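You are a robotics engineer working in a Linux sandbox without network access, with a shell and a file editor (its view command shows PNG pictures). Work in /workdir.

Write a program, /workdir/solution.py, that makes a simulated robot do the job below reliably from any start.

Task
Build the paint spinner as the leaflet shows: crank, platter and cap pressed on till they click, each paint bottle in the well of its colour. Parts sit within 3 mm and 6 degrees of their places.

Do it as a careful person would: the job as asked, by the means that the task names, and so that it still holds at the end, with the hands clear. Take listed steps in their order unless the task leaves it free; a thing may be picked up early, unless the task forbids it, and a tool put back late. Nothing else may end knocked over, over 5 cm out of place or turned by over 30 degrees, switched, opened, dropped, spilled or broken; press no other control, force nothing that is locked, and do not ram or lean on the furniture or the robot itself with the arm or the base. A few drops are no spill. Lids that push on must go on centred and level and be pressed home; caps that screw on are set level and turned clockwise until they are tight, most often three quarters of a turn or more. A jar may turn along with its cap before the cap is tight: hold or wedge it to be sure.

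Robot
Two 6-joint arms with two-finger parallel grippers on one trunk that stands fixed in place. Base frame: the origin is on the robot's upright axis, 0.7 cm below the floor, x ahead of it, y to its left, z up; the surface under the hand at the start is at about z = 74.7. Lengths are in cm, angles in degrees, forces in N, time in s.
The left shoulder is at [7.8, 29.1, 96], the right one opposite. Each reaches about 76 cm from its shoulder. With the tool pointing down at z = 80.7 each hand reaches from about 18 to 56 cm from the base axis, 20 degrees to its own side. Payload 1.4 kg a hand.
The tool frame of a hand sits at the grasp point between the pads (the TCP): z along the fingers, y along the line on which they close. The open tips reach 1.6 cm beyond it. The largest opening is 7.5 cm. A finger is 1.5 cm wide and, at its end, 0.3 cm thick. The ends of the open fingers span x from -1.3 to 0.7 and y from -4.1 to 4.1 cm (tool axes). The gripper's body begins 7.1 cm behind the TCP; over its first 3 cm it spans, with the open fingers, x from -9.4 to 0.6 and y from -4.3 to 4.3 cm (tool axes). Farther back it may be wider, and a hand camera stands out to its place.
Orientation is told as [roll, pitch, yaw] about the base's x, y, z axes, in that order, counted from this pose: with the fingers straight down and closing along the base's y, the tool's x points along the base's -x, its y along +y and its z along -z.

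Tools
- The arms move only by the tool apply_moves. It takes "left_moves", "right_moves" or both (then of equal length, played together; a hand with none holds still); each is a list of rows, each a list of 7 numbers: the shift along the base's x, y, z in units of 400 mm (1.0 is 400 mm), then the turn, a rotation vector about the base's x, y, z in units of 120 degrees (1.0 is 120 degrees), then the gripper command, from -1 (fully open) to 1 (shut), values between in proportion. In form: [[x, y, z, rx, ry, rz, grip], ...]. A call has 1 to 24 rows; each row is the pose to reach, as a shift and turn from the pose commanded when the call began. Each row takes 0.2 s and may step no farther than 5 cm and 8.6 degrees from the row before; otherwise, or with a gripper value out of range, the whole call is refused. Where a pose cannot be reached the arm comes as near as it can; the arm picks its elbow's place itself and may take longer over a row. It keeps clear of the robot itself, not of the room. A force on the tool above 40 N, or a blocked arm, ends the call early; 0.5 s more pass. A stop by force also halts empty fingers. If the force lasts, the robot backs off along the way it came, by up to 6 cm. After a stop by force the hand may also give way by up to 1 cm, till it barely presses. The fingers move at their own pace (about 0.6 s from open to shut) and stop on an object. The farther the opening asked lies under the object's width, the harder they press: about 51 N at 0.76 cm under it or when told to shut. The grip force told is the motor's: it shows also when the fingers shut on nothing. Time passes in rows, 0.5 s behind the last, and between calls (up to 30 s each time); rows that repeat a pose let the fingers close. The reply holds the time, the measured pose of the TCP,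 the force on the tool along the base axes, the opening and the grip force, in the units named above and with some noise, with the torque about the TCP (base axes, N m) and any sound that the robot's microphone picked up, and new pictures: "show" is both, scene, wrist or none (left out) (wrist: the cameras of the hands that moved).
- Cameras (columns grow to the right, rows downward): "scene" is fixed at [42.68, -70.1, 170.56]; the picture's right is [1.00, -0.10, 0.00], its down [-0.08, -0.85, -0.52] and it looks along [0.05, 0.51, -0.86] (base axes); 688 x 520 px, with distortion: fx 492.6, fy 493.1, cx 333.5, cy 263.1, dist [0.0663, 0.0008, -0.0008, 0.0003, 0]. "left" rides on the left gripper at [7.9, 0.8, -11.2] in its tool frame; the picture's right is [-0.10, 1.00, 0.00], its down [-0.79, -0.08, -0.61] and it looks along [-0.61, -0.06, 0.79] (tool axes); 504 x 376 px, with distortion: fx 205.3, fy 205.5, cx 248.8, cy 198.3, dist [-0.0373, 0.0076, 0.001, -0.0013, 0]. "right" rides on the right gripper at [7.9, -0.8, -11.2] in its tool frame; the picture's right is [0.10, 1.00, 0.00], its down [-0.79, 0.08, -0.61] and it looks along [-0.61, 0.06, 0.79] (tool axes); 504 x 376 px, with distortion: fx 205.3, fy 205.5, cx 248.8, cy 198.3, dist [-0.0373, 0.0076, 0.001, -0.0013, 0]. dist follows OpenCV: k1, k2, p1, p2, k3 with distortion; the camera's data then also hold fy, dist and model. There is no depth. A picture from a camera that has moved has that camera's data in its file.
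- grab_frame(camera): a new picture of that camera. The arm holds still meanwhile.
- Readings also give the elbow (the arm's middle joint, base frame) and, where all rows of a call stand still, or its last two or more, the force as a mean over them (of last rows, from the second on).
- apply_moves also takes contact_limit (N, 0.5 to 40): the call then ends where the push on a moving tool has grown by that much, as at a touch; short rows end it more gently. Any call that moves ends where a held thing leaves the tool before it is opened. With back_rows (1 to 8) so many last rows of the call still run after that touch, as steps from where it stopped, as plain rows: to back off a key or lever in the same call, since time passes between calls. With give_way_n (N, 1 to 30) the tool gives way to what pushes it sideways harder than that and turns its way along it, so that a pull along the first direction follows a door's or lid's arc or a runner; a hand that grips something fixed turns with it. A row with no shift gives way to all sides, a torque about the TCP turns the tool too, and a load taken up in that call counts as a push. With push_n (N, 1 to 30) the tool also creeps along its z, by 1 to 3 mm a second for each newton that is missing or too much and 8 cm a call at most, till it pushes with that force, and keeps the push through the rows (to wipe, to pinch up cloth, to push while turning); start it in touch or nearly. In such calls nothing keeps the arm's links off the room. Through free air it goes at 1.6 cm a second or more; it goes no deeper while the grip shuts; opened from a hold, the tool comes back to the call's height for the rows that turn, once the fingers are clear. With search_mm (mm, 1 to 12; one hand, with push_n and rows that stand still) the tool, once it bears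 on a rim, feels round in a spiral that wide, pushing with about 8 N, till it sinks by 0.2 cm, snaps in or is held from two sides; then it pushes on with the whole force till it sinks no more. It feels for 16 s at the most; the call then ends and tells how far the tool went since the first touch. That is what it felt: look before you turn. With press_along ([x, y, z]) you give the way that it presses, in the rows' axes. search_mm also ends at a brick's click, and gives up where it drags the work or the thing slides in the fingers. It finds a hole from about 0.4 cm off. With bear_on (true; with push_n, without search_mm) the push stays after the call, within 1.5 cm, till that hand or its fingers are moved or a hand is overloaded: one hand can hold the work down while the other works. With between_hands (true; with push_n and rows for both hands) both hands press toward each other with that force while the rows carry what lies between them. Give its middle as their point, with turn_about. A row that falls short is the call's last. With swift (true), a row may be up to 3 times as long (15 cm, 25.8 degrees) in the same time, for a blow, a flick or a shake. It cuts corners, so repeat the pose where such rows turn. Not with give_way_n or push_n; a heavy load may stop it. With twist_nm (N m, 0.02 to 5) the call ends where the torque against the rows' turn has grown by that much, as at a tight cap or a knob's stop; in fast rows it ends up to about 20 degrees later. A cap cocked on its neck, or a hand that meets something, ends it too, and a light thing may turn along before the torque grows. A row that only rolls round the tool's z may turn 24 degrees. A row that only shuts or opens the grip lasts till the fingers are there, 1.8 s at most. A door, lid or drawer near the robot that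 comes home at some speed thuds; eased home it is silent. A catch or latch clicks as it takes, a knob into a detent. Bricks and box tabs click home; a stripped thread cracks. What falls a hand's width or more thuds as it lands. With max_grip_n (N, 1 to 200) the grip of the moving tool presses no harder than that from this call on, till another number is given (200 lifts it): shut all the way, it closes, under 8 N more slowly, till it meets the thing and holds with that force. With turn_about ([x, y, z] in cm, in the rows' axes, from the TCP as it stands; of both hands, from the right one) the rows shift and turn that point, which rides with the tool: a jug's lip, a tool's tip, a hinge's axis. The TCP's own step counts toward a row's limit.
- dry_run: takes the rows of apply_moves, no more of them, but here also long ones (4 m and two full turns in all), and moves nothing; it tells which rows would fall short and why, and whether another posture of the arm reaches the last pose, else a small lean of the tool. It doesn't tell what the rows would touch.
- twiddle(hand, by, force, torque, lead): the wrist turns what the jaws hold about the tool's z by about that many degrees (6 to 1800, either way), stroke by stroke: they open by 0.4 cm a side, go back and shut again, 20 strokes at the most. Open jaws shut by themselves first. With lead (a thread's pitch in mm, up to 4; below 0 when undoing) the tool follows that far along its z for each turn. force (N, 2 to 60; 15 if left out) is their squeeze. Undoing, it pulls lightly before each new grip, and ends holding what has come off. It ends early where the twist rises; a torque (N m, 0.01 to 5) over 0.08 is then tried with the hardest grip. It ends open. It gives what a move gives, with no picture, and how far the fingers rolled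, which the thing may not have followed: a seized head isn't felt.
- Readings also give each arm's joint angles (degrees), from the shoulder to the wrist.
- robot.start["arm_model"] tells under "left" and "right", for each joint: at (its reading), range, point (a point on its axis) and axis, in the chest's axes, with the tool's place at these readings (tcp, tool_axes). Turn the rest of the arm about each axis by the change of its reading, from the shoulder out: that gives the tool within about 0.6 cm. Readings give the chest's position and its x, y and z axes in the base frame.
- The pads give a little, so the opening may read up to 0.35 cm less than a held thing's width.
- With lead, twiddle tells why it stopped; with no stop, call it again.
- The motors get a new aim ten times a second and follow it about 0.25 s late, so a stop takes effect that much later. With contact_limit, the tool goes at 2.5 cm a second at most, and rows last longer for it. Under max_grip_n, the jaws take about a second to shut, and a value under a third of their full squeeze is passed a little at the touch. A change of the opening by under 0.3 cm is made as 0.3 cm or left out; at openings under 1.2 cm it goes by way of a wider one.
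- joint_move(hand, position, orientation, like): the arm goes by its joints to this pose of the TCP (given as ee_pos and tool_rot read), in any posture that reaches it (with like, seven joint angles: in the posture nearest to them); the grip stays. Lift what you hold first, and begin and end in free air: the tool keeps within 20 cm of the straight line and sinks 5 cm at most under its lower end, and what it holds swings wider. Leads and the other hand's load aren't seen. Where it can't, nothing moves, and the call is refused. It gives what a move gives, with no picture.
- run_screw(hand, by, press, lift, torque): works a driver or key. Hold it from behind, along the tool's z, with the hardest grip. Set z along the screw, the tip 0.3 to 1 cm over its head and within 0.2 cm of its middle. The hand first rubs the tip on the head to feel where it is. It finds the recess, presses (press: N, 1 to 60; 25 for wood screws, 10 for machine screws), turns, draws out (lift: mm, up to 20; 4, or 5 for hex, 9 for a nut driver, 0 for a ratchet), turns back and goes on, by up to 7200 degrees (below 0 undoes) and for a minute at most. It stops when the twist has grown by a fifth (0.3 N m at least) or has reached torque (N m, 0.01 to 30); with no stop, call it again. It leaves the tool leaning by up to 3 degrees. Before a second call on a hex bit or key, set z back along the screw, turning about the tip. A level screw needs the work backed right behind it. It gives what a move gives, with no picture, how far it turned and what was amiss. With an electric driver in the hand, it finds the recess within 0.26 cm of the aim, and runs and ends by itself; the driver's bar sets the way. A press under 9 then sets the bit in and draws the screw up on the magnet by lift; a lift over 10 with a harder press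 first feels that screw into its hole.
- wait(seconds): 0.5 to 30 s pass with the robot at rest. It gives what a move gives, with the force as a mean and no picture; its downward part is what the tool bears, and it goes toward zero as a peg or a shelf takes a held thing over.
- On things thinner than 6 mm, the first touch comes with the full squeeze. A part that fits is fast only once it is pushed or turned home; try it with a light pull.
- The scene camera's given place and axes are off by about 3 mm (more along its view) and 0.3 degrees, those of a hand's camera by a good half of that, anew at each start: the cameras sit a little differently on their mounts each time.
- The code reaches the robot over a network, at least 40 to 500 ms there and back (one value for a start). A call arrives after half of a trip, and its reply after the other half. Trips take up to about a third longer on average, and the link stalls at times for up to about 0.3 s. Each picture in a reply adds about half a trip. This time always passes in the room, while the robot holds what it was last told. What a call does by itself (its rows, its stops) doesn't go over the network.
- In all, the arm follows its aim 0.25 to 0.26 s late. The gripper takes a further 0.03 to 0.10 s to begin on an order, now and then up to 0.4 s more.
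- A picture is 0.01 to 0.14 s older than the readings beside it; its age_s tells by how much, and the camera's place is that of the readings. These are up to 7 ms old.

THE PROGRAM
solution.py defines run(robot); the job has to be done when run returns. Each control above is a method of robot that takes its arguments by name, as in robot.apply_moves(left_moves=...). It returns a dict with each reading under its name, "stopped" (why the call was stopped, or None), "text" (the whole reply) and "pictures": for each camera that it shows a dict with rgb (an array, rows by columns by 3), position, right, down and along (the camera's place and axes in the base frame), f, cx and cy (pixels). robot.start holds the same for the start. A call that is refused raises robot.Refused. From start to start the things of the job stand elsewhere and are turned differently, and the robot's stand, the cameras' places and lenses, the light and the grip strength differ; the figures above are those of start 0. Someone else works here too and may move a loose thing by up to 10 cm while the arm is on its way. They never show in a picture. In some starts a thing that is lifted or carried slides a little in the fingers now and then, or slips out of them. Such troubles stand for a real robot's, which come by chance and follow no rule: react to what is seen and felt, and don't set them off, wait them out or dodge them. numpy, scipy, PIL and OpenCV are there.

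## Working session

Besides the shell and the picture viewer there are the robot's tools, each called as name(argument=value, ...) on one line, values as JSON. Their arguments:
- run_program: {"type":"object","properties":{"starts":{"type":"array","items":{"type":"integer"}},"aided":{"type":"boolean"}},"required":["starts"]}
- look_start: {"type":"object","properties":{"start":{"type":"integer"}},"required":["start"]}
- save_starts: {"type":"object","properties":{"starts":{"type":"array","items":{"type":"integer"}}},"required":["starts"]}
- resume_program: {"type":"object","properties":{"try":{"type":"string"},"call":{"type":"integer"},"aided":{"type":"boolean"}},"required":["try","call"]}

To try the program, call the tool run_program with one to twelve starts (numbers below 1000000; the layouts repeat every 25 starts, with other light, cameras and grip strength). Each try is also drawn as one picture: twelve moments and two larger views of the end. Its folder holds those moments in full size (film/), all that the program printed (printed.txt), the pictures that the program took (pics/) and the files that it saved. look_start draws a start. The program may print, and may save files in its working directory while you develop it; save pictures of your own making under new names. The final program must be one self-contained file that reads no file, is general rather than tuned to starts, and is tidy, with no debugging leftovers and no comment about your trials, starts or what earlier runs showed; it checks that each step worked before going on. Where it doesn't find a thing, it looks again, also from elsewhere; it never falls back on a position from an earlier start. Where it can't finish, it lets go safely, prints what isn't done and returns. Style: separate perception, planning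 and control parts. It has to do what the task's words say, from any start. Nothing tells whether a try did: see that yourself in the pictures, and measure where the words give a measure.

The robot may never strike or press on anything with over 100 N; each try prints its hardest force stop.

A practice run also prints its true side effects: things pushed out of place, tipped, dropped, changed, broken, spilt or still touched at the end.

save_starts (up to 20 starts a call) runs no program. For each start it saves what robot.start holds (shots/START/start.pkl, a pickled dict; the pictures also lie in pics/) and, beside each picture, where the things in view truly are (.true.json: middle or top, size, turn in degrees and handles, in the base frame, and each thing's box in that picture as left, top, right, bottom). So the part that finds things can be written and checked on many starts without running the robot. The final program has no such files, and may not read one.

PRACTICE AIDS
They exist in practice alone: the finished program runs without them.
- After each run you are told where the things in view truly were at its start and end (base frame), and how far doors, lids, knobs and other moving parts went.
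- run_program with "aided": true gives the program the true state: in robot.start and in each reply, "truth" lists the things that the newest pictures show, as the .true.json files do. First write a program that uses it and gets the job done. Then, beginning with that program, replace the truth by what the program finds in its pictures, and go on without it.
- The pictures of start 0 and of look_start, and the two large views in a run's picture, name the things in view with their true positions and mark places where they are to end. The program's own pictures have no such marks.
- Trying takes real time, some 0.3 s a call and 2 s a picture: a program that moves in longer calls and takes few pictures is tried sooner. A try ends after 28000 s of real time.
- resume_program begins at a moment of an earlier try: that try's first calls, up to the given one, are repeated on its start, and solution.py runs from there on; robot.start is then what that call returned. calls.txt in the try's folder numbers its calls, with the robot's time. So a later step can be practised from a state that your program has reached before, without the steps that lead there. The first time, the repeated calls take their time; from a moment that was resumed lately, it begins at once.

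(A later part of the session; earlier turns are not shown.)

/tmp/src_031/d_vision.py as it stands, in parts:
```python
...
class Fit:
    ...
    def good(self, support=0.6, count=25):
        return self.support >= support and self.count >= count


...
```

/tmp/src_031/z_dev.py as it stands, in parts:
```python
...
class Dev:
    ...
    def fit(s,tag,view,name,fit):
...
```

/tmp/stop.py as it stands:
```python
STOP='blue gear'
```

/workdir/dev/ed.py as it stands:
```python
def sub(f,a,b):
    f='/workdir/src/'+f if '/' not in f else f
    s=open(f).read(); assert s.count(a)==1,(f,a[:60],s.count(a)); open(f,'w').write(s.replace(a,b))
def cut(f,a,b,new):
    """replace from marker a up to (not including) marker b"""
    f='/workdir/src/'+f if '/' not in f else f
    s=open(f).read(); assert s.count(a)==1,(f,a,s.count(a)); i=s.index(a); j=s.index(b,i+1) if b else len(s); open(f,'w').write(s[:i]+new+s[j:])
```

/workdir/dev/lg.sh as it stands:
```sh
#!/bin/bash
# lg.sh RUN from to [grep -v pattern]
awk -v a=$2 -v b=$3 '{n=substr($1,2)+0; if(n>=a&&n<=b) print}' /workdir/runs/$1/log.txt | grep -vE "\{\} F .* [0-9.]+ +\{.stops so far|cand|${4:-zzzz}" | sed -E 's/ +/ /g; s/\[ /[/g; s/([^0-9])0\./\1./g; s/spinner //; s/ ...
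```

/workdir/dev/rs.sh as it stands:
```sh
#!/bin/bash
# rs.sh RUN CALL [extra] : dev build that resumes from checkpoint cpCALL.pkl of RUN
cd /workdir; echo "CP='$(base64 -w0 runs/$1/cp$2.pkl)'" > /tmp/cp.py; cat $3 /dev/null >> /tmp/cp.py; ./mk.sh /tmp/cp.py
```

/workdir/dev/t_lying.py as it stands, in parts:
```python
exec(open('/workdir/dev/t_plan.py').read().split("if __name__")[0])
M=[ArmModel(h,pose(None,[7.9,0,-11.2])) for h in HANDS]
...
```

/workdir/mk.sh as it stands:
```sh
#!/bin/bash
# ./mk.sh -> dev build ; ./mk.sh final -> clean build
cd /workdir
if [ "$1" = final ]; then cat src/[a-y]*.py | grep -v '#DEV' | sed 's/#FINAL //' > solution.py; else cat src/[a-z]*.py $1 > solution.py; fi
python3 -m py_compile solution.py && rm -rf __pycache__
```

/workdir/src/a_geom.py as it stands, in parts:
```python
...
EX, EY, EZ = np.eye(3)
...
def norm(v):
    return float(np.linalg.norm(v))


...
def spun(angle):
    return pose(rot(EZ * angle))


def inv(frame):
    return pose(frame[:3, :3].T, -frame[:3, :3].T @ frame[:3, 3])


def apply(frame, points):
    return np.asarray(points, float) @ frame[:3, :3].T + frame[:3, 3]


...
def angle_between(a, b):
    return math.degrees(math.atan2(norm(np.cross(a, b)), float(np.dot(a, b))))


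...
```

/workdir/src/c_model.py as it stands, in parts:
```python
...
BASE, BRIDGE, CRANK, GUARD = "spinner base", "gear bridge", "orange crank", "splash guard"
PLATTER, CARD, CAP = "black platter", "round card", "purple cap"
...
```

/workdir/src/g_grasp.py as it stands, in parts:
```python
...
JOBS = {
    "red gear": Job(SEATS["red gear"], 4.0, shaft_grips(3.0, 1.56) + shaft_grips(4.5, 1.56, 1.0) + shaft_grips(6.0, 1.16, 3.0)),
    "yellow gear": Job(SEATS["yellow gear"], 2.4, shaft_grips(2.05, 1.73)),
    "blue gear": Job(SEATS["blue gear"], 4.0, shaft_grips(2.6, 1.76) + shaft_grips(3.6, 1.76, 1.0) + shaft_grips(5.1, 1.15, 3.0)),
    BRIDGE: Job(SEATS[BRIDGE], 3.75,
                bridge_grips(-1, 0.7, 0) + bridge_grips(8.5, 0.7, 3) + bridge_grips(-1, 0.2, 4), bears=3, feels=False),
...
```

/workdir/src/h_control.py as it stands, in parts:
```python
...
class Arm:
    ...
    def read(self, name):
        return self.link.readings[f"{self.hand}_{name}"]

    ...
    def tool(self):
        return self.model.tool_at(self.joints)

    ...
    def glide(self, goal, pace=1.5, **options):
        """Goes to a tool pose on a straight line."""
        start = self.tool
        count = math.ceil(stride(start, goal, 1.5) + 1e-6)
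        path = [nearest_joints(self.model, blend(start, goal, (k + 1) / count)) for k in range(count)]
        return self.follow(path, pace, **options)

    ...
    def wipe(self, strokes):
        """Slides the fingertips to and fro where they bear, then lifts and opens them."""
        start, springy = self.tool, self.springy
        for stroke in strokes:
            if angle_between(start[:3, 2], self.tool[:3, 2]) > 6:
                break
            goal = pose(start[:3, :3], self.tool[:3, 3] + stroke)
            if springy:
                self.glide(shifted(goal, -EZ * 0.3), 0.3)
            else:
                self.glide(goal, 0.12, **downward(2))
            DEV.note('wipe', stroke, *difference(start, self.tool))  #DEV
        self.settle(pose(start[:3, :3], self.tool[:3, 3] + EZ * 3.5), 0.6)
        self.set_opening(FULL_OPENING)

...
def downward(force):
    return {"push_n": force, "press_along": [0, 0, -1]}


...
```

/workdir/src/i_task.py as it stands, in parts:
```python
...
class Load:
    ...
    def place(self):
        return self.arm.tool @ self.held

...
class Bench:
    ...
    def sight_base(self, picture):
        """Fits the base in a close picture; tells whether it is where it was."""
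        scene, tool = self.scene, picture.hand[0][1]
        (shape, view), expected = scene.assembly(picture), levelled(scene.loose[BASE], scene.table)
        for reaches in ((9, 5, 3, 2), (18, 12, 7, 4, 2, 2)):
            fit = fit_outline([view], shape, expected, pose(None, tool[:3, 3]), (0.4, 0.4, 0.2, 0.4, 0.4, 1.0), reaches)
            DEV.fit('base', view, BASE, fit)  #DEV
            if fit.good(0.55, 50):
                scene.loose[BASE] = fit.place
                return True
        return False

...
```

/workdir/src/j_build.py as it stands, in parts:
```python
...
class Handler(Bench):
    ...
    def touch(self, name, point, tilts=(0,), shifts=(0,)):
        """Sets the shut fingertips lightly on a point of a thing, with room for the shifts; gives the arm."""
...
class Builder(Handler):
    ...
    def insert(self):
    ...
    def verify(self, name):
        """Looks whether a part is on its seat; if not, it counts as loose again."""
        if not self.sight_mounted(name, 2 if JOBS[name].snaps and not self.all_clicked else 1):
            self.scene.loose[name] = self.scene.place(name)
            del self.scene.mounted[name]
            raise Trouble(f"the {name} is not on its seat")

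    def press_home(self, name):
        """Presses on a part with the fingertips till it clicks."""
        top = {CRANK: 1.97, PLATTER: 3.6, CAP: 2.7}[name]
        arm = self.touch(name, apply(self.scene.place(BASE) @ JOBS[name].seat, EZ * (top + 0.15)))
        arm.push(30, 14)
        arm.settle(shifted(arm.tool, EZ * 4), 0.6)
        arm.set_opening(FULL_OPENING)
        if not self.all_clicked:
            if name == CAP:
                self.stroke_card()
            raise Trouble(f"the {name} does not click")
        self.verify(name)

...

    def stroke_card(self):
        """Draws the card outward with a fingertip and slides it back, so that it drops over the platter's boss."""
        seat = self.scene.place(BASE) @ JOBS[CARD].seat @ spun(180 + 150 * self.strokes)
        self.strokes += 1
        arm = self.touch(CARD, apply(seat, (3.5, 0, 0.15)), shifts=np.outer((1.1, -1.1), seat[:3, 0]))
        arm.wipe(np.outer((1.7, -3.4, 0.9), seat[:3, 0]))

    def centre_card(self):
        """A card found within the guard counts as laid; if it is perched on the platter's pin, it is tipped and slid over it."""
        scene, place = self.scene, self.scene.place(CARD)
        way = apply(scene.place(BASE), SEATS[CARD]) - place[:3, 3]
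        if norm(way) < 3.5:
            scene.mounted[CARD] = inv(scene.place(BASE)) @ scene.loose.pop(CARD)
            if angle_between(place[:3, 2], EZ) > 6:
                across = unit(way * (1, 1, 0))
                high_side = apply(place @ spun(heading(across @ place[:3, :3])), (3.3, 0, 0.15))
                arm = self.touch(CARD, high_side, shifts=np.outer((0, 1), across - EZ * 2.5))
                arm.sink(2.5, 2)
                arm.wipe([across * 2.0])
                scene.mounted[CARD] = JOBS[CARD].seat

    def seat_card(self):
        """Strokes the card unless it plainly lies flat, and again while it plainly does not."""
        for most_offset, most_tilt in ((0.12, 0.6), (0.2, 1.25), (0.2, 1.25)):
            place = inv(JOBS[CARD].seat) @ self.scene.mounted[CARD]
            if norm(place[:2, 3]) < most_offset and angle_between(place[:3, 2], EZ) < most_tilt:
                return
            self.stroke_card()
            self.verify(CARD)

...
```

```bash
cd /workdir && cat > /tmp/c.py <<'EOF'
import re,glob,numpy as np
np.set_printoptions(precision=2,suppress=True)
A=lambda s: np.array(s.split(),float)
for f in sorted(glob.glob('runs/0[23]*/log.txt')):
    if int(f[5:8]) not in (28,29,31): continue
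    for sec in open(f).read().split('=====')[1:]:
        name=sec.split('\n')[0].strip()
        if 'card' in name:
          w=[];prev=None
          for l in sec.split('\n'):
            m=re.search(r'touch round card (\w+) (\S+)',l)
            if m: sl=m[1][0]+m[2][:2]
            m=re.search(r'wipe \[(.*?)\] \[(.*?)\]',l)
            if m: w.append((A(m[1]),A(m[2])))
            m=re.search(r'ON BASE .* T \[(.*?)\] tilt (\d)',l)
            if m:
                T=A(m[1]); T=np.array([T[1],-T[0]])
                if len(w)>=2:
                    u=w[0][0][:2]/1.7; v=np.array([-u[1],u[0]])
                    print(f[5:-8].replace('_start',':').ljust(7),sl,f"dir{np.degrees(np.arctan2(u[1],u[0])):5.0f}",'u',' '.join(f'{x[1][:2]@u:5.2f}' for x in w),'v',' '.join(f'{x[1][:2]@v:5.2f}' for x in w),f'| {prev@u:5.2f} {prev@v:5.2f} -> {T@u:5.2f} {T@v:5.2f}','OK' if m[2]=='0' else '')
                prev=T;w=[]
EOF
python3 /tmp/c.py
```

```text
028:10  l25 dir   89 u  0.80 -0.45 -0.14 v -0.34 -0.35 -0.45 |  0.03  0.33 ->  0.03  0.23 
028:10  l25 dir -122 u  1.22 -0.42  0.01 v  0.22  0.33  0.39 |  0.09 -0.22 -> -0.08  0.03 OK
028:11  l20 dir   89 u  0.82 -0.12  0.22 v -0.25 -0.24 -0.33 |  0.04  0.03 -> -0.06  0.02 OK
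028:12  l25 dir   95 u  0.67 -0.34 -0.07 v -0.30 -0.28 -0.32 | -0.13 -0.19 -> -0.02 -0.11 
028:12  r25 dir -115 u  0.31 -0.34 -0.02 v  0.30  0.14  0.31 | -0.04  0.10 -> -0.13  0.07 
028:12  l30 dir   35 u  0.86 -0.10  0.23 v -0.22 -0.52 -0.35 |  0.15  0.01 -> -0.06 -0.08 OK
028:16  l0. dir   95 u  1.15 -0.06  0.30 v  0.04  0.11  0.03 | -0.02  0.39 ->  0.02  0.09 OK
028:17  l30 dir   81 u  0.72 -0.35  0.03 v -0.31 -0.49 -0.56 | -0.07 -0.20 -> -0.14 -0.34 
028:17  l30 dir -130 u  0.68 -0.38  0.01 v  0.25  0.38  0.47 | -0.05  0.36 -> -0.19  0.35 
028:17  l40 dir   21 u  1.03 -0.82 -0.27 v -0.38 -0.85 -0.99 |  0.34 -0.20 ->  0.22 -0.29 
028:3   l10 dir   83 u  0.83 -0.18  0.27 v -0.04 -0.08 -0.11 |  0.14  0.27 ->  0.06  0.15 
028:32  l20 dir   81 u  0.99 -0.27  0.12 v -0.18 -0.31 -0.38 | -0.07  0.11 -> -0.17  0.08 
029:10  l25 dir   89 u  0.81 -0.38 -0.13 v -0.29 -0.48 -0.43 | -0.16  0.12 -> -0.16  0.02 
029:10  r25 dir -122 u  0.44 -0.57 -0.38 v  0.22  0.18  0.26 |  0.15  0.07 -> -0.08  0.03 OK
029:14  l15 dir   95 u  0.88 -0.05  0.18 v -0.20 -0.08 -0.13 | -0.15 -0.10 ->  0.05 -0.13 
029:14  l20 dir -114 u  1.03 -0.05  0.25 v  0.11  0.25  0.30 | -0.11  0.09 -> -0.24  0.16 
029:14  l20 dir   36 u  0.84 -0.11  0.17 v -0.04 -0.29 -0.14 |  0.28 -0.02 -> -0.15  0.10 OK
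029:18  l10 dir   88 u  0.87 -0.44  0.01 v -0.07 -0.09 -0.15 |  0.23  0.34 -> -0.06  0.12 OK
029:19  l15 dir   86 u  0.97 -0.33 -0.00 v -0.14 -0.22 -0.26 |  0.29 -0.03 -> -0.09 -0.09 OK
029:2   l25 dir   87 u  0.89 -0.28  0.06 v -0.20 -0.39 -0.46 | -0.20  0.41 -> -0.06  0.03 OK
029:21  l20 dir   84 u  0.79 -0.32  0.06 v -0.20 -0.30 -0.36 |  0.19  0.27 ->  0.04  0.04 
029:22  l15 dir   87 u  0.74 -0.32  0.14 v -0.17 -0.18 -0.31 | -0.30  0.41 -> -0.08  0.13 OK
029:24  l20 dir   92 u  0.89 -0.27 -0.02 v -0.25 -0.17 -0.22 | -0.02  0.10 -> -0.02  0.00 OK
029:5   l20 dir   89 u  0.74 -0.22  0.06 v -0.20 -0.18 -0.30 | -0.30  0.32 -> -0.20  0.22 
029:5   r20 dir -121 u  0.48 -0.49 -0.29 v  0.27  0.06  0.16 |  0.28 -0.09 -> -0.08 -0.07 OK
029:5   l25 dir   29 u  0.96  0.07  0.30 v -0.16 -0.44 -0.36 |  0.03  0.10 -> -0.10  0.06 OK
031:14  l15 dir   95 u  0.96  0.09  0.33 v -0.21 -0.08 -0.16 | -0.21  0.12 -> -0.33  0.04 
031:14  l20 dir -114 u  0.96 -0.22  0.22 v  0.13  0.32  0.32 |  0.31  0.13 ->  0.05 -0.06 OK
031:14  l20 dir   36 u  0.69 -0.12  0.16 v -0.02 -0.33 -0.21 | -0.08  0.03 -> -0.15  0.10 OK
031:19  l10 dir   86 u  0.92 -0.37 -0.03 v -0.13  0.02 -0.10 | -0.01  0.03 -> -0.01  0.03 OK
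031:20  l20 dir   88 u  1.07 -0.29  0.13 v -0.17 -0.32 -0.38 |  0.05 -0.07 -> -0.05 -0.08 OK
031:21  l20 dir   85 u  0.80 -0.09  0.17 v -0.20 -0.24 -0.28 | -0.36 -0.03 -> -0.34 -0.13 
031:21  l20 dir -126 u  1.07  0.01  0.27 v  0.15  0.29  0.32 |  0.23  0.28 ->  0.08  0.15 
031:21  l25 dir   25 u  0.95  0.15  0.39 v -0.21 -0.56 -0.41 |  0.01 -0.17 ->  0.14 -0.11 
031:23  l25 dir   90 u  1.14 -0.52 -0.07 v -0.26 -0.31 -0.40 |  0.16  0.41 ->  0.06  0.31 
031:23  l25 dir -119 u  0.93 -0.52 -0.15 v  0.27  0.40  0.38 |  0.10 -0.30 -> -0.05 -0.04 OK
031:36  l20 dir   89 u  0.89 -0.29  0.06 v -0.15 -0.25 -0.31 |  0.23  0.34 ->  0.04  0.13 
031:8   l15 dir   93 u  0.91 -0.36 -0.00 v -0.08 -0.16 -0.21 |  0.28  0.26 -> -0.06  0.00 OK
031:9   l10 dir   90 u  0.98 -0.26  0.13 v -0.10 -0.15 -0.14 |  0.16  0.11 -> -0.04  0.02 OK
```

```bash
cd /workdir && cat > /tmp/e.py <<'EOF'
import sys; sys.path.insert(0,'/workdir/dev')
from ed import *
cut('j_build.py',"    def stroke_card(self):","    def centre_card(",'''    def stroke_card(self):
        """Rubs the card out and in with a fingertip; the pin lines its hole up till it drops over the platter's boss."""
        seat = self.scene.place(BASE) @ JOBS[CARD].seat @ spun(180 + 150 * self.strokes)
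        self.strokes += 1
        arm = self.touch(CARD, apply(seat, (3.3, 0, 0.15)), shifts=np.outer((1.2, -1.0), seat[:3, 0]))
        arm.wipe(np.outer((2.1, -3.8, 3.8, -3.8, 3.8, -3.8, 1.0), seat[:3, 0]))

''')
sub('h_control.py',"self.glide(goal, 0.12, **downward(2))","self.glide(goal, 0.2, **downward(2))")
EOF
python3 /tmp/e.py; echo "STOP='blue paint bottle'" > /tmp/stop.py; grep "===== round" runs/031_start21/log.txt runs/028_start17/log.txt;  dev/rs.sh 031_start21 $(grep "===== round" runs/031_start21/log.txt | head -1 | sed -E 's/\[([0-9]+).*/\1/') /tmp/stop.py
```

```text
runs/031_start21/log.txt:[321 527s] ===== round card
runs/028_start17/log.txt:[317 508s] ===== round card
```

resume_program(try="031_start21", call=321, aided=true)

```text
start 21: the program ran to its end; ended at 663 s after 76 calls; force stops 0; side effects: none; picture: runs/039_start21/film.png
truly, at the start (base frame, cm): spinner base middle [48.2, -2.2, 77.4], turned -95.0 degrees; red gear middle [33.4, 3.4, 77.6], turned -111.0 degrees; yellow gear middle [26.4, -40.8, 76.2], turned -112.0 degrees; blue gear middle [57.7, -26.1, 78.0], turned -124.0 degrees; gear bridge middle [43.2, -30.7, 77.2], turned -96.0 degrees; splash guard middle [56.8, 45.3, 77.4], turned 170.0 degrees; round card middle [46.1, 24.4, 77.4], turned -86.0 degrees; red paint bottle middle [32.3, -6.8, 78.5], turned -36.0 degrees; yellow paint bottle middle [23.2, -28.9, 75.8], turned -97.0 degrees; blue paint bottle middle [33.4, -12.6, 78.5], turned 142.0 degrees; orange crank middle [33.0, 12.4, 75.3], turned -27.0 degrees; black platter middle [63.4, 22.7, 76.9], turned 129.0 degrees; purple cap middle [34.0, 38.1, 75.7], turned -99.0 degrees; bowl board middle [51.7, 31.6, 76.3], turned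 -86.0 degrees; gear board middle [43.7, -30.8, 75.4], turned -96.0 degrees
truly, at the end (base frame, cm): spinner base middle [48.2, -2.2, 77.4], turned -95.0 degrees; yellow gear middle [50.8, -1.0, 77.8], turned -129.0 degrees; blue gear middle [50.2, -7.9, 79.3], turned 112.0 degrees; gear bridge middle [50.6, -3.2, 80.2], turned -95.0 degrees; splash guard middle [51.2, 3.6, 82.2], turned 126.0 degrees; round card middle [51.3, 3.5, 83.5], turned -98.0 degrees; red paint bottle middle [32.3, -6.8, 78.5], turned -36.0 degrees; yellow paint bottle middle [23.2, -28.9, 75.8], turned -97.0 degrees; blue paint bottle middle [33.4, -12.6, 78.5], turned 142.0 degrees; orange crank middle [50.1, -9.2, 83.1], turned -96.0 degrees; black platter middle [51.3, 3.6, 83.6], turned 98.0 degrees; purple cap middle [51.3, 3.6, 85.0], turned -149.0 degrees; gear board middle [43.7, -30.8, 75.4], turned -96.0 degrees
Stopped: dev stop.
Not done: blue paint bottle, yellow paint bottle, red paint bottle.
```

```bash
cd /workdir && dev/lg.sh 039_start21 300 700 "base base|lost round|push_n': 2|max_grip|fit#|plan" 130 | head -44; dev/rs.sh 028_start17 317 /tmp/stop.py
```

```text
[323] ===== round card
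[340] hover [.01 -.02 1.39] 18.10
[343] seen [-.06 .19 -.26] T [.02 .47 -.45] tilt 12 yaw 1
[350] ON BASE [-.27 -.22 .23] 1.54 -114.39 T [-.33 -.16 -.05] tilt 1 yaw 1
[350] touch round card left 20.00 (array([-27.29, 48.81, 63.44, 47.04, 2.19, 5.9 ]), np.float64(27.283918483886964))
[360] wipe [.19 2.09 .01] [.46 1.1 -.04] [-2.65 -.58 -.45]
[361] wipe [-.35 -3.78 -.01] [.24 -1.07 -.01] [1.32 -1.28 -.38]
[362] wipe [.35 3.78 .01] [.62 .92 -.09] [-1.93 -1.08 -.13]
[363] wipe [-.35 -3.78 -.01] [.31 -.88 -.02] [2.28 -.9 -.11]
[364] wipe [.35 3.78 .01] [.6 .91 -.08] [-1.43 .23 .28]
[365] wipe [-.35 -3.78 -.01] [.27 -.8 -.02] [2.09 .14 .07]
[366] wipe [.09 1. . ] [.31 -.58 -.02] [1.26 .37 .07]
[370] ON BASE [.08 -.06 .12] 1.19 -118.09 T [.05 .07 .05] tilt 0 yaw -3
[370] ===== purple cap
[372] attitude 1 err [-.57 -.15 .59] tilt 3.8/0 yaw .0
[381] held change [-.1 .06 .36] [1.18 -1.78 -1.42]
[386] hover [-.11 -.03 2.06] 10.15
[387] . l 4 [. . .] {'push_n': 3} F [4.8, -2.7, .8] gap 2.37 57.50 
[388] . l 7 [. . .] {'push_n': 3} F [6.2, -2.8, 3.1] gap 2.37 57.30 
[389] . l 4 [. . .] {'push_n': 3} F [4.5, -3.5, 4.4] gap 2.37 57.30 
[390] seen [-. -.06 .25] T [.05 .07 .2 ] tilt 0 yaw -54
[391] . l 12 [. . .] {'push_n': 30} F [-3.0, 1.6, 28.5] gap 2.37 57.40 {'heard': 'snap'}
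[392] . l 6 [. . .] {'push_n': 1} F [.3, -.1, 6.7] gap 2.37 56.60 
[393] . l 6 [. . .] {'push_n': 1} F [-3.9, 2.7, 1.7] gap 2.37 56.80 
[396] ON BASE [-.11 -.13 .22] .37 54.52 T [-.05 .06 . ] tilt 0 yaw -54
[396] ===== blue paint bottle
```

resume_program(try="028_start17", call=317, aided=true)

```text
start 17: the program ran to its end; ended at 722 s after 112 calls; force stops 0; side effects: none; picture: runs/040_start17/film.png
truly, at the start (base frame, cm): spinner base middle [55.3, 0.3, 77.7], turned -99.0 degrees; red gear middle [39.3, 2.3, 77.9], turned 153.0 degrees; yellow gear middle [62.7, -23.7, 76.6], turned -82.0 degrees; blue gear middle [62.2, -41.1, 78.1], turned 56.0 degrees; gear bridge middle [46.7, -30.4, 77.5], turned -96.0 degrees; splash guard middle [56.9, 43.6, 77.7], turned -89.0 degrees; round card middle [46.3, 27.9, 77.7], turned -99.0 degrees; red paint bottle middle [39.1, -38.8, 79.6], turned 65.0 degrees; yellow paint bottle middle [43.4, -52.1, 78.8], turned -148.0 degrees; blue paint bottle middle [30.6, -26.2, 78.8], turned 17.0 degrees; orange crank middle [31.5, -33.8, 76.0], turned 176.0 degrees; black platter middle [59.1, 25.9, 77.2], turned -99.0 degrees; purple cap middle [41.3, 8.5, 76.0], turned 170.0 degrees; gear board middle [47.2, -30.5, 75.7], turned -96.0 degrees; bowl board middle [53.2, 33.7, 76.6], turned -99.0 degrees
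truly, at the end (base frame, cm): spinner base middle [55.2, 0.3, 77.7], turned -99.0 degrees; yellow gear middle [57.9, 1.3, 78.1], turned 146.0 degrees; blue gear middle [56.8, -5.5, 79.6], turned -134.0 degrees; gear bridge middle [57.6, -0.9, 80.5], turned -99.0 degrees; splash guard middle [58.7, 5.8, 82.5], turned -97.0 degrees; round card middle [58.6, 5.8, 83.8], turned -161.0 degrees; red paint bottle middle [39.1, -38.8, 79.6], turned 65.0 degrees; yellow paint bottle middle [43.4, -52.1, 78.8], turned -148.0 degrees; blue paint bottle middle [30.6, -26.2, 78.8], turned 17.0 degrees; orange crank middle [56.5, -6.8, 83.4], turned -105.0 degrees; black platter middle [58.7, 5.8, 83.9], turned -129.0 degrees; purple cap middle [58.7, 5.8, 85.3], turned -167.0 degrees
Stopped: dev stop.
Not done: blue paint bottle, yellow paint bottle, red paint bottle.
```

```bash
cd /workdir && dev/lg.sh 040_start17 300 700 "base base|lost round|push_n': 2|max_grip|fit#|plan" 130 | head -44
```

```text
[319] ===== round card
[334] hover [-.01 . 1.31] 19.04
[337] seen [-.16 .09 -.21] T [.09 .29 -.55] tilt 12 yaw -59
[342] ON BASE [.08 -.02 .21] 2.65 -104.13 T [.12 .09 -.05] tilt 1 yaw -58
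[342] touch round card left 30.00 (array([-21.12, 52.62, 58.3 , 37.08, . , 6.41]), np.float64(21.37838637081223))
[353] wipe [.34 2.07 . ] [.46 1.24 -.06] [-2.03 -1.05 -.14]
[354] wipe [-.61 -3.75 -. ] [.44 -1.01 -.05] [1.25 -2.99 .74]
[355] wipe [.61 3.75 . ] [.66 1.22 -.17] [-1.35 -1.52 .12]
[356] wipe [-.61 -3.75 -. ] [.53 -1.04 -.04] [1.8 -1.69 .08]
[357] wipe [.61 3.75 . ] [.58 1.21 -.13] [-1.7 .52 -.31]
[358] wipe [-.61 -3.75 -. ] [.52 -.9 -.04] [1.72 -.33 .41]
[359] wipe [.16 .99 . ] [.59 -.53 -.01] [.79 -.09 .36]
[364] ON BASE [.06 -.14 .12] 1.40 -104.44 T [.04 -.02 .05] tilt 0 yaw -70
[364] touch round card left 30.00 (array([-27.55, 52.7 , 58.16, 37.17, -1.78, 3.32]), np.float64(21.036142969952103))
[375] wipe [-1.34 -1.62 -.01] [-.48 -1. -.07] [.72 -2.63 .15]
[376] wipe [2.42 2.93 .01] [1.13 .29 -.1 ] [-3.19 -.91 -.58]
[377] wipe [-2.42 -2.93 -.01] [-.23 -1.19 -.14] [-.42 -2.12 -.04]
[378] wipe [2.42 2.93 .01] [1.2 .37 -.07] [-2.18 .4 -.29]
[379] wipe [-2.42 -2.93 -.01] [-.09 -1.12 -.03] [1.66 -1.19 .28]
[380] wipe [2.42 2.93 .01] [1.04 .32 -.06] [-.89 1.27 -.26]
[381] wipe [-.64 -.77 -. ] [.84 .11 -.03] [-.17 .96 -.2 ]
[386] ON BASE [-.08 -.08 .12] 1.33 -101.90 T [-.08 .06 .05] tilt 0 yaw -55
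[386] touch round card left 40.00 (array([-17.93, 54.9 , 57.65, 30.05, -20.51, -20.2 ]), np.float64(21.317456281025105))
[396] wipe [1.96 .75 . ] [1.56 .09 -.12] [-1.92 .42 -.94]
[397] wipe [-3.55 -1.35 -.01] [-.6 -1.16 .05] [-.59 -4.23 -.61]
[398] wipe [3.55 1.35 .01] [2.61 .1 -.64] [-.92 -.24 -.48]
[399] wipe [-3.55 -1.35 -.01] [1.49 .01 -.7 ] [1.94 -6.57 1.33]
[403] ON BASE [.02 -.08 .06] 1.62 -104.47 T [.02 .08 .05] tilt 0 yaw -62
[403] ===== purple cap
[405] attitude 1 err [-.29 -.46 .34] tilt .5/0 yaw -.0
[419] hover [.04 .05 2.01] 16.39
[420] . l 4 [. . .] {'push_n': 3} F [2.3, -1.0, .4] gap 2.39 53.20 
[421] . l 6 [. . .] {'push_n': 3} F [1.1, -1.3, 8.2] gap 2.39 52.50 
[422] . l 4 [. . .] {'push_n': 3} F [-5.2, 2.2, 4.2] gap 2.39 52.80 
[423] seen [-.03 -.02 .2 ] T [.02 .08 .1 ] tilt 2 yaw -68
[424] . l 12 [. . .] {'push_n': 30} F [-11.5, 4.9, 28.5] gap 2.39 52.50 {'heard': 'snap'}
[425] . l 6 [. . .] {'push_n': 1} F [-6.9, 4.2, 3.0] gap 2.39 53.90 
[428] ON BASE [-.03 -.03 .05] .42 84.04 T [.02 .08 . ] tilt 0 yaw -68
[428] ===== blue paint bottle
```

```bash
cd /workdir && cat > /tmp/e.py <<'EOF'
import sys; sys.path.insert(0,'/workdir/dev')
from ed import *
sub('j_build.py',"spun(180 + 150 * self.strokes)","spun((180, -15, 205, 10)[self.strokes % 4])")
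cut('j_build.py',"        for most_offset, most_tilt in","            self.stroke_card()\n            self.verify(CARD)",'''        for most in (0.15, 0.42, 0.42):
            place = inv(JOBS[CARD].seat) @ self.scene.mounted[CARD]
            if norm(place[:2, 3]) + angle_between(place[:3, 2], EZ) / 6 < most:
                return
''')
sub('h_control.py',"if angle_between(start[:3, 2], self.tool[:3, 2]) > 6:","if angle_between(start[:3, 2], self.tool[:3, 2]) > 6 or self.tool[2, 3] < start[2, 3] - 0.45:")
sub('h_control.py','"""Slides the fingertips to and fro where they bear, then','"""Slides the fingertips to and fro as long as they bear well, then')
sub('i_task.py',"if fit.good(0.55, 50):","if fit.good(0.55, 50) or fit.good(0.9, 30):")
EOF
python3 /tmp/e.py; dev/lg.sh 038_start50 466 473 zzz 120; ./mk.sh
```

```text
[466] . l 6 [.01 -. 4. ] {} F [-3.4, 1.5, -.3] gap .00 38.70 {'heard': 'pop'}
[467] touch round card right 55.00 (array([34.01, 55.57, 67.96, 1.62, 14.98, 9.1 ]), np.float64(31.46732804864408))
[472] fit#165 base base .93 30 at [52.57 4.92 77.69] tilt .1
[472] fit#166 base base 1.00 30 at [52.58 4.92 77.69] tilt .1
[472] TROUBLE the round card is not where it was
[473] fit#167 base base 1.00 30 at [52.59 4.95 77.67] tilt .1
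[473] fit#168 base base 1.00 31 at [52.56 4.9 77.7 ] tilt .1
```

run_program(starts=[60,61,62,63,64,65,66,75,78,82])

```text
start 60: the program ran to its end; ended at 953 s after 595 calls; force stops 0; side effects: none; picture: runs/041_start60/film.png
truly, at the start (base frame, cm): spinner base middle [51.5, -2.8, 77.5], turned -91.0 degrees; red gear middle [37.4, -6.1, 77.7], turned 62.0 degrees; yellow gear middle [56.0, -32.8, 76.6], turned -89.0 degrees; blue gear middle [68.9, -36.0, 77.3], turned -25.0 degrees; gear bridge middle [46.5, -34.5, 77.3], turned -89.0 degrees; splash guard middle [57.9, 42.0, 77.4], turned -41.0 degrees; round card middle [38.3, 22.9, 77.5], turned -86.0 degrees; red paint bottle middle [27.9, -39.8, 75.9], turned -91.0 degrees; yellow paint bottle middle [44.8, -55.1, 78.6], turned 72.0 degrees; blue paint bottle middle [29.6, -17.2, 78.6], turned -109.0 degrees; orange crank middle [36.9, -32.7, 76.2], turned -108.0 degrees; black platter middle [51.2, 23.9, 77.0], turned -86.0 degrees; purple cap middle [39.2, 32.0, 76.6], turned -114.0 degrees; bowl board middle [43.7, 30.1, 76.4], turned -86.0 degrees; gear board middle [47.0, -34.5, 75.6], turned -89.0 degrees
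truly, at the end (base frame, cm): spinner base middle [51.6, -2.8, 77.5], turned -91.0 degrees; yellow gear middle [54.1, -1.4, 77.9], turned 141.0 degrees; blue gear middle [53.9, -8.3, 79.4], turned 161.0 degrees; gear bridge middle [54.1, -3.7, 80.3], turned -91.0 degrees; splash guard middle [54.2, 3.1, 82.3], turned -81.0 degrees; round card middle [54.2, 3.2, 83.7], turned -111.0 degrees; red paint bottle middle [45.4, -3.7, 80.6], turned 59.0 degrees; yellow paint bottle middle [45.2, -8.7, 80.6], turned 146.0 degrees; blue paint bottle middle [45.1, -13.7, 80.6], turned -109.0 degrees; orange crank middle [53.9, -9.6, 83.2], turned -93.0 degrees; black platter middle [54.2, 3.1, 83.7], turned -111.0 degrees; purple cap middle [54.2, 3.1, 85.1], turned -154.0 degrees; gear board middle [47.0, -34.5, 75.6], turned -89.0 degrees
The paint spinner is built.

start 61: the program ran to its end; ended at 844 s after 484 calls; force stops 0; side effects: none; picture: runs/041_start61/film.png
truly, at the start (base frame, cm): spinner base middle [52.9, 5.7, 76.8], turned -91.0 degrees; red gear middle [56.6, -13.3, 77.9], turned 44.0 degrees; yellow gear middle [59.3, -30.7, 75.9], turned 148.0 degrees; blue gear middle [41.6, -47.3, 76.7], turned 148.0 degrees; gear bridge middle [47.1, -25.0, 76.7], turned -94.0 degrees; splash guard middle [65.9, 49.3, 76.8], turned -9.0 degrees; round card middle [46.8, 30.7, 76.9], turned -99.0 degrees; red paint bottle middle [57.5, -22.4, 78.8], turned -164.0 degrees; yellow paint bottle middle [39.2, -29.9, 78.8], turned 9.0 degrees; blue paint bottle middle [29.6, -25.0, 78.0], turned -117.0 degrees; orange crank middle [29.7, -39.2, 74.8], turned 134.0 degrees; black platter middle [42.8, 45.3, 76.4], turned -32.0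 degrees; purple cap middle [37.4, 17.0, 75.1], turned -101.0 degrees; gear board middle [47.6, -25.0, 74.9], turned -94.0 degrees; bowl board middle [53.8, 36.5, 75.8], turned -99.0 degrees
truly, at the end (base frame, cm): spinner base middle [52.9, 5.7, 76.8], turned -91.0 degrees; yellow gear middle [55.4, 7.1, 77.2], turned 13.0 degrees; blue gear middle [55.3, 0.2, 78.8], turned -3.0 degrees; gear bridge middle [55.4, 4.9, 79.7], turned -91.0 degrees; splash guard middle [55.4, 11.8, 81.7], turned -13.0 degrees; round card middle [55.5, 11.6, 83.0], turned -97.0 degrees; red paint bottle middle [46.7, 4.8, 80.0], turned -120.0 degrees; yellow paint bottle middle [46.6, -0.2, 80.0], turned 62.0 degrees; blue paint bottle middle [46.4, -5.2, 80.0], turned -96.0 degrees; orange crank middle [55.2, -1.1, 82.6], turned -93.0 degrees; black platter middle [55.5, 11.7, 83.1], turned -71.0 degrees; purple cap middle [55.5, 11.7, 84.5], turned -81.0 degrees
The paint spinner is built.

start 62: the program ran to its end; ended at 715 s after 454 calls; force stops 0; side effects: none; picture: runs/041_start62/film.png
truly, at the start (base frame, cm): spinner base middle [51.0, -3.3, 77.1], turned -85.0 degrees; red gear middle [55.8, -23.1, 78.1], turned 125.0 degrees; yellow gear middle [31.2, -21.8, 76.1], turned -72.0 degrees; blue gear middle [58.9, -58.1, 76.9], turned 45.0 degrees; gear bridge middle [44.7, -33.8, 76.9], turned -92.0 degrees; splash guard middle [43.5, 46.5, 76.9], turned -117.0 degrees; round card middle [41.0, 23.6, 77.1], turned -88.0 degrees; red paint bottle middle [29.4, -48.5, 78.2], turned -13.0 degrees; yellow paint bottle middle [53.9, -34.5, 79.0], turned 1.0 degrees; blue paint bottle middle [37.6, -50.7, 78.2], turned -90.0 degrees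; orange crank middle [27.7, -30.9, 75.0], turned 124.0 degrees; black platter middle [54.0, 24.0, 76.6], turned -88.0 degrees; purple cap middle [29.2, 30.2, 75.4], turned 56.0 degrees; gear board middle [45.2, -33.8, 75.2], turned -92.0 degrees; bowl board middle [46.8, 30.6, 76.0], turned -88.0 degrees
truly, at the end (base frame, cm): spinner base middle [51.0, -3.3, 77.1], turned -85.0 degrees; blue gear middle [54.0, -8.6, 79.0], turned -111.0 degrees; gear bridge middle [53.6, -3.9, 79.9], turned -85.0 degrees; splash guard middle [53.0, 2.8, 81.9], turned 164.0 degrees; round card middle [53.0, 2.8, 83.3], turned -118.0 degrees; red paint bottle middle [45.0, -4.9, 80.2], turned 109.0 degrees; yellow paint bottle middle [45.4, -9.9, 80.2], turned 58.0 degrees; blue paint bottle middle [45.8, -14.9, 80.2], turned -33.0 degrees; orange crank middle [54.1, -9.9, 82.8], turned -87.0 degrees; black platter middle [53.0, 2.9, 83.3], turned -126.0 degrees; purple cap middle [53.0, 2.9, 84.7], turned -25.0 degrees; gear board middle [45.2, -33.8, 75.2], turned -92.0 degrees
The paint spinner is built.

start 63: the program ran to its end; ended at 877 s after 487 calls; force stops 0; side effects: none; picture: runs/041_start63/film.png
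truly, at the start (base frame, cm): spinner base middle [49.0, -4.3, 76.3], turned -89.0 degrees; red gear middle [76.3, -30.8, 76.6], turned -124.0 degrees; yellow gear middle [48.2, -60.7, 74.6], turned 136.0 degrees; blue gear middle [53.9, -42.3, 77.0], turned -93.0 degrees; gear bridge middle [45.2, -34.4, 76.2], turned -93.0 degrees; splash guard middle [52.7, 41.2, 76.4], turned -160.0 degrees; round card middle [44.0, 20.3, 76.3], turned -83.0 degrees; red paint bottle middle [70.5, -45.0, 77.5], turned -160.0 degrees; yellow paint bottle middle [66.2, -24.9, 74.7], turned 89.0 degrees; blue paint bottle middle [58.3, -32.0, 78.3], turned -176.0 degrees; orange crank middle [36.3, -34.1, 75.1], turned 126.0 degrees; black platter middle [62.5, 17.5, 75.9], turned -98.0 degrees; purple cap middle [35.2, 30.6, 75.4], turned -143.0 degrees; gear board middle [45.7, -34.4, 74.4], turned -93.0 degrees; bowl board middle [49.1, 27.8, 75.3], turned -83.0 degrees
truly, at the end (base frame, cm): spinner base middle [49.0, -4.3, 76.3], turned -89.0 degrees; blue gear middle [51.6, -9.7, 78.3], turned 128.0 degrees; gear bridge middle [51.5, -5.0, 79.2], turned -89.0 degrees; splash guard middle [51.4, 1.7, 81.2], turned 168.0 degrees; round card middle [51.3, 1.7, 82.5], turned -153.0 degrees; red paint bottle middle [42.9, -5.4, 79.5], turned -160.0 degrees; yellow paint bottle middle [43.0, -10.4, 79.5], turned -59.0 degrees; blue paint bottle middle [43.1, -15.5, 79.5], turned -158.0 degrees; orange crank middle [51.6, -11.0, 82.1], turned -88.0 degrees; black platter middle [51.3, 1.8, 82.6], turned -114.0 degrees; purple cap middle [51.3, 1.8, 83.9], turned -154.0 degrees; gear board middle [45.7, -34.4, 74.4], turned -93.0 degrees
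The paint spinner is built.

start 64: the program ran to its end; ended at 2428 s after 1005 calls; force stops 0; side effects: none; picture: runs/041_start64/film.png
truly, at the start (base frame, cm): spinner base middle [50.5, 3.1, 76.2], turned -84.0 degrees; red gear middle [33.6, -37.4, 76.4], turned -34.0 degrees; yellow gear middle [67.5, -15.0, 74.5], turned -55.0 degrees; blue gear middle [64.7, -36.5, 76.8], turned -157.0 degrees; gear bridge middle [49.9, -28.2, 76.0], turned -84.0 degrees; splash guard middle [40.7, 45.5, 76.2], turned -101.0 degrees; round card middle [38.7, 27.9, 76.2], turned -80.0 degrees; red paint bottle middle [38.3, -46.7, 74.6], turned 5.0 degrees; yellow paint bottle middle [62.1, -24.1, 78.1], turned 143.0 degrees; blue paint bottle middle [36.3, -9.4, 77.3], turned -134.0 degrees; orange crank middle [33.4, -31.1, 74.1], turned -133.0 degrees; black platter middle [51.5, 30.2, 75.7], turned -80.0 degrees; purple cap middle [35.2, 4.1, 74.5], turned -12.0 degrees; bowl board middle [43.4, 35.6, 75.1], turned -80.0 degrees; gear board middle [50.4, -28.2, 74.2], turned -84.0 degrees
truly, at the end (base frame, cm): spinner base middle [49.9, 2.7, 76.2], turned -82.0 degrees; blue gear middle [53.1, -2.3, 78.1], turned 22.0 degrees; gear bridge middle [52.5, 2.3, 79.0], turned -82.0 degrees; splash guard middle [51.7, 9.0, 81.0], turned -155.0 degrees; round card middle [38.7, 27.9, 76.2], turned -80.0 degrees; red paint bottle middle [38.3, -46.8, 74.6], turned 4.0 degrees; yellow paint bottle middle [62.2, -24.0, 78.1], turned 143.0 degrees; blue paint bottle middle [36.3, -9.4, 77.3], turned -134.0 degrees; orange crank middle [53.4, -3.6, 81.9], turned -80.0 degrees; black platter middle [51.6, 9.1, 82.4], turned -112.0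 degrees; purple cap middle [35.2, 4.1, 74.5], turned -12.0 degrees; bowl board middle [43.4, 35.6, 75.1], turned -80.0 degrees
Stopped: no steady grip on the round card is to be had.
Not done: round card, purple cap, blue paint bottle, yellow paint bottle, red paint bottle.

start 65: the program ran to its end; ended at 1057 s after 621 calls; force stops 0; side effects: none; picture: runs/041_start65/film.png
truly, at the start (base frame, cm): spinner base middle [46.6, 5.6, 77.1], turned -93.0 degrees; red gear middle [30.8, -42.6, 75.3], turned -4.0 degrees; yellow gear middle [32.0, -25.9, 76.2], turned 45.0 degrees; blue gear middle [58.9, -15.7, 77.5], turned 86.0 degrees; gear bridge middle [41.7, -24.7, 77.0], turned -93.0 degrees; splash guard middle [58.7, 53.7, 77.1], turned 4.0 degrees; round card middle [40.8, 34.8, 77.1], turned -98.0 degrees; red paint bottle middle [71.4, -21.1, 78.3], turned 144.0 degrees; yellow paint bottle middle [49.3, -42.0, 78.3], turned 170.0 degrees; blue paint bottle middle [31.9, 2.4, 78.3], turned -102.0 degrees; orange crank middle [31.5, -12.6, 75.9], turned 40.0 degrees; black platter middle [53.7, 33.0, 76.7], turned -98.0 degrees; purple cap middle [43.5, 57.6, 75.3], turned -157.0 degrees; gear board middle [42.2, -24.7, 75.2], turned -93.0 degrees; bowl board middle [47.6, 40.7, 76.1], turned -98.0 degrees
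truly, at the end (base frame, cm): spinner base middle [46.6, 5.6, 77.1], turned -93.0 degrees; yellow gear middle [49.1, 7.0, 77.5], turned -175.0 degrees; blue gear middle [48.8, 0.0, 79.1], turned -99.0 degrees; gear bridge middle [49.0, 4.7, 80.0], turned -93.0 degrees; splash guard middle [49.3, 11.6, 82.0], turned -71.0 degrees; round card middle [49.3, 11.5, 83.3], turned -174.0 degrees; red paint bottle middle [40.4, 4.9, 80.3], turned 126.0 degrees; yellow paint bottle middle [40.1, -0.2, 80.3], turned -126.0 degrees; blue paint bottle middle [39.8, -5.1, 80.3], turned -117.0 degrees; orange crank middle [48.8, -1.3, 82.9], turned -93.0 degrees; black platter middle [49.3, 11.5, 83.4], turned -121.0 degrees; purple cap middle [49.3, 11.5, 84.7], turned 152.0 degrees; bowl board middle [47.6, 40.7, 76.1], turned -98.0 degrees; gear board middle [42.2, -24.7, 75.2], turned -93.0 degrees
The paint spinner is built.

start 66: the program ran to its end; ended at 1158 s after 688 calls; force stops 0; side effects: none; picture: runs/041_start66/film.png
truly, at the start (base frame, cm): spinner base middle [48.3, 13.0, 77.8], turned -85.0 degrees; red gear middle [37.7, -35.5, 78.1], turned 3.0 degrees; blue gear middle [74.7, -18.3, 77.7], turned 14.0 degrees; gear bridge middle [47.5, -17.6, 77.7], turned -85.0 degrees; splash guard middle [51.8, 60.1, 77.7], turned -79.0 degrees; round card middle [39.6, 38.8, 77.8], turned -94.0 degrees; red paint bottle middle [66.8, -30.0, 79.0], turned -178.0 degrees; yellow paint bottle middle [34.0, 10.9, 79.0], turned -6.0 degrees; blue paint bottle middle [55.0, -39.0, 79.0], turned -47.0 degrees; orange crank middle [34.4, 22.7, 75.8], turned -40.0 degrees; black platter middle [52.6, 38.0, 77.4], turned -94.0 degrees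; purple cap middle [28.0, 33.2, 76.1], turned -144.0 degrees; gear board middle [48.0, -17.6, 75.9], turned -85.0 degrees; bowl board middle [46.0, 45.2, 76.8], turned -94.0 degrees
truly, at the end (base frame, cm): spinner base middle [48.3, 13.0, 77.8], turned -85.0 degrees; blue gear middle [51.3, 7.8, 79.8], turned 37.0 degrees; gear bridge middle [50.9, 12.5, 80.7], turned -85.0 degrees; splash guard middle [50.4, 19.3, 82.7], turned -126.0 degrees; round card middle [50.3, 19.3, 84.0], turned -16.0 degrees; red paint bottle middle [42.3, 11.5, 81.0], turned -89.0 degrees; yellow paint bottle middle [42.7, 6.5, 81.0], turned -51.0 degrees; blue paint bottle middle [43.2, 1.5, 81.0], turned 1.0 degrees; orange crank middle [51.4, 6.5, 83.6], turned -85.0 degrees; black platter middle [50.3, 19.3, 84.1], turned -117.0 degrees; purple cap middle [50.3, 19.3, 85.4], turned 123.0 degrees; bowl board middle [46.0, 45.2, 76.8], turned -94.0 degrees
The paint spinner is built.

start 75: the program ran to its end; ended at 853 s after 517 calls; force stops 0; side effects: none; picture: runs/041_start75/film.png
truly, at the start (base frame, cm): spinner base middle [52.5, 5.3, 77.4], turned -89.0 degrees; red gear middle [77.7, -26.5, 77.6], turned -136.0 degrees; yellow gear middle [42.7, -51.5, 75.7], turned 65.0 degrees; blue gear middle [74.0, -40.8, 77.2], turned 41.0 degrees; gear bridge middle [48.7, -24.8, 77.2], turned -84.0 degrees; splash guard middle [45.7, 44.9, 77.4], turned -84.0 degrees; round card middle [35.0, 31.0, 77.4], turned -84.0 degrees; red paint bottle middle [42.3, -23.7, 79.3], turned -173.0 degrees; yellow paint bottle middle [59.8, -27.0, 79.3], turned 23.0 degrees; blue paint bottle middle [36.4, 4.9, 78.5], turned 145.0 degrees; orange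 crank middle [34.3, -27.0, 75.7], turned 83.0 degrees; black platter middle [50.8, 30.5, 76.9], turned 77.0 degrees; purple cap middle [32.0, 15.5, 75.7], turned 120.0 degrees; bowl board middle [40.2, 38.4, 76.3], turned -84.0 degrees; gear board middle [49.2, -24.8, 75.4], turned -84.0 degrees
truly, at the end (base frame, cm): spinner base middle [52.6, 5.3, 77.4], turned -89.0 degrees; yellow gear middle [55.0, 6.8, 77.8], turned -50.0 degrees; blue gear middle [55.2, -0.1, 79.3], turned -119.0 degrees; gear bridge middle [55.1, 4.6, 80.2], turned -89.0 degrees; splash guard middle [54.9, 11.4, 82.2], turned -121.0 degrees; round card middle [54.9, 11.3, 83.5], turned -145.0 degrees; red paint bottle middle [46.4, 4.1, 80.5], turned -129.0 degrees; yellow paint bottle middle [46.5, -0.9, 80.5], turned 76.0 degrees; blue paint bottle middle [46.6, -5.8, 80.5], turned 132.0 degrees; orange crank middle [55.2, -1.4, 83.1], turned -88.0 degrees; black platter middle [54.9, 11.4, 83.6], turned 56.0 degrees; purple cap middle [54.9, 11.4, 85.0], turned 155.0 degrees; bowl board middle [40.2, 38.4, 76.3], turned -84.0 degrees
The paint spinner is built.

start 78: the program ran to its end; ended at 839 s after 469 calls; force stops 0; side effects: none; picture: runs/041_start78/film.png
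truly, at the start (base frame, cm): spinner base middle [45.4, 9.3, 77.6], turned -85.0 degrees; red gear middle [31.5, 2.0, 77.9], turned -6.0 degrees; yellow gear middle [56.5, -16.4, 76.7], turned 58.0 degrees; blue gear middle [51.6, -27.6, 78.3], turned -84.0 degrees; gear bridge middle [41.9, -21.0, 77.5], turned -84.0 degrees; splash guard middle [39.2, 53.5, 77.7], turned 8.0 degrees; round card middle [29.8, 33.2, 77.6], turned -82.0 degrees; red paint bottle middle [24.0, 1.7, 78.8], turned -80.0 degrees; yellow paint bottle middle [42.3, -38.7, 78.8], turned -137.0 degrees; blue paint bottle middle [64.9, -28.0, 78.8], turned 133.0 degrees; orange crank middle [27.3, -18.8, 76.0], turned -171.0 degrees; black platter middle [42.6, 35.0, 77.2], turned -82.0 degrees; purple cap middle [59.2, 39.4, 75.9], turned 31.0 degrees; bowl board middle [34.8, 40.7, 76.6], turned -82.0 degrees; gear board middle [42.4, -21.0, 75.7], turned -84.0 degrees
truly, at the end (base frame, cm): spinner base middle [48.9, 10.7, 77.6], turned -100.0 degrees; blue gear middle [50.3, 4.9, 79.6], turned 89.0 degrees; gear bridge middle [51.2, 9.5, 80.5], turned -100.0 degrees; splash guard middle [52.4, 16.3, 82.5], turned 7.0 degrees; round card middle [52.4, 16.2, 83.8], turned 152.0 degrees; red paint bottle middle [42.6, 10.9, 80.8], turned -115.0 degrees; yellow paint bottle middle [41.8, 5.9, 80.8], turned -78.0 degrees; blue paint bottle middle [40.9, 1.1, 80.8], turned 175.0 degrees; orange crank middle [50.1, 3.6, 83.4], turned -99.0 degrees; black platter middle [52.4, 16.2, 83.9], turned -113.0 degrees; purple cap middle [52.4, 16.2, 85.2], turned 27.0 degrees; bowl board middle [34.8, 40.7, 76.6], turned -82.0 degrees
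The paint spinner is built.

start 82: the program ran to its end; ended at 909 s after 572 calls; force stops 0; side effects: none; picture: runs/041_start82/film.png
truly, at the start (base frame, cm): spinner base middle [51.7, 6.2, 76.6], turned -99.0 degrees; red gear middle [65.0, -4.0, 76.8], turned 165.0 degrees; yellow gear middle [36.1, 6.3, 74.9], turned -160.0 degrees; blue gear middle [47.1, -47.2, 76.4], turned -39.0 degrees; gear bridge middle [45.0, -23.9, 76.4], turned -96.0 degrees; splash guard middle [60.1, 53.1, 76.5], turned -110.0 degrees; round card middle [42.5, 35.1, 76.6], turned -105.0 degrees; red paint bottle middle [31.5, -26.6, 78.5], turned 169.0 degrees; yellow paint bottle middle [54.6, -27.9, 78.5], turned 115.0 degrees; blue paint bottle middle [73.6, -39.0, 77.7], turned 161.0 degrees; orange crank middle [52.1, -16.5, 75.3], turned 63.0 degrees; black platter middle [61.0, 30.3, 76.1], turned -58.0 degrees; purple cap middle [36.2, 47.1, 75.3], turned -52.0 degrees; bowl board middle [50.0, 40.2, 75.5], turned -105.0 degrees; gear board middle [45.5, -24.0, 74.7], turned -96.0 degrees
truly, at the end (base frame, cm): spinner base middle [51.7, 6.2, 76.6], turned -99.0 degrees; blue gear middle [53.4, 0.4, 78.5], turned 163.0 degrees; gear bridge middle [54.1, 5.0, 79.4], turned -99.0 degrees; splash guard middle [55.1, 11.8, 81.4], turned -115.0 degrees; round card middle [55.1, 11.7, 82.8], turned -176.0 degrees; red paint bottle middle [45.5, 6.1, 79.7], turned 168.0 degrees; yellow paint bottle middle [44.6, 1.2, 79.7], turned 151.0 degrees; blue paint bottle middle [44.0, -3.8, 79.7], turned -167.0 degrees; orange crank middle [53.2, -0.9, 82.3], turned -98.0 degrees; black platter middle [55.1, 11.7, 82.8], turned -91.0 degrees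; purple cap middle [55.1, 11.7, 84.2], turned -160.0 degrees; bowl board middle [50.0, 40.2, 75.5], turned -105.0 degrees
The paint spinner is built.
```

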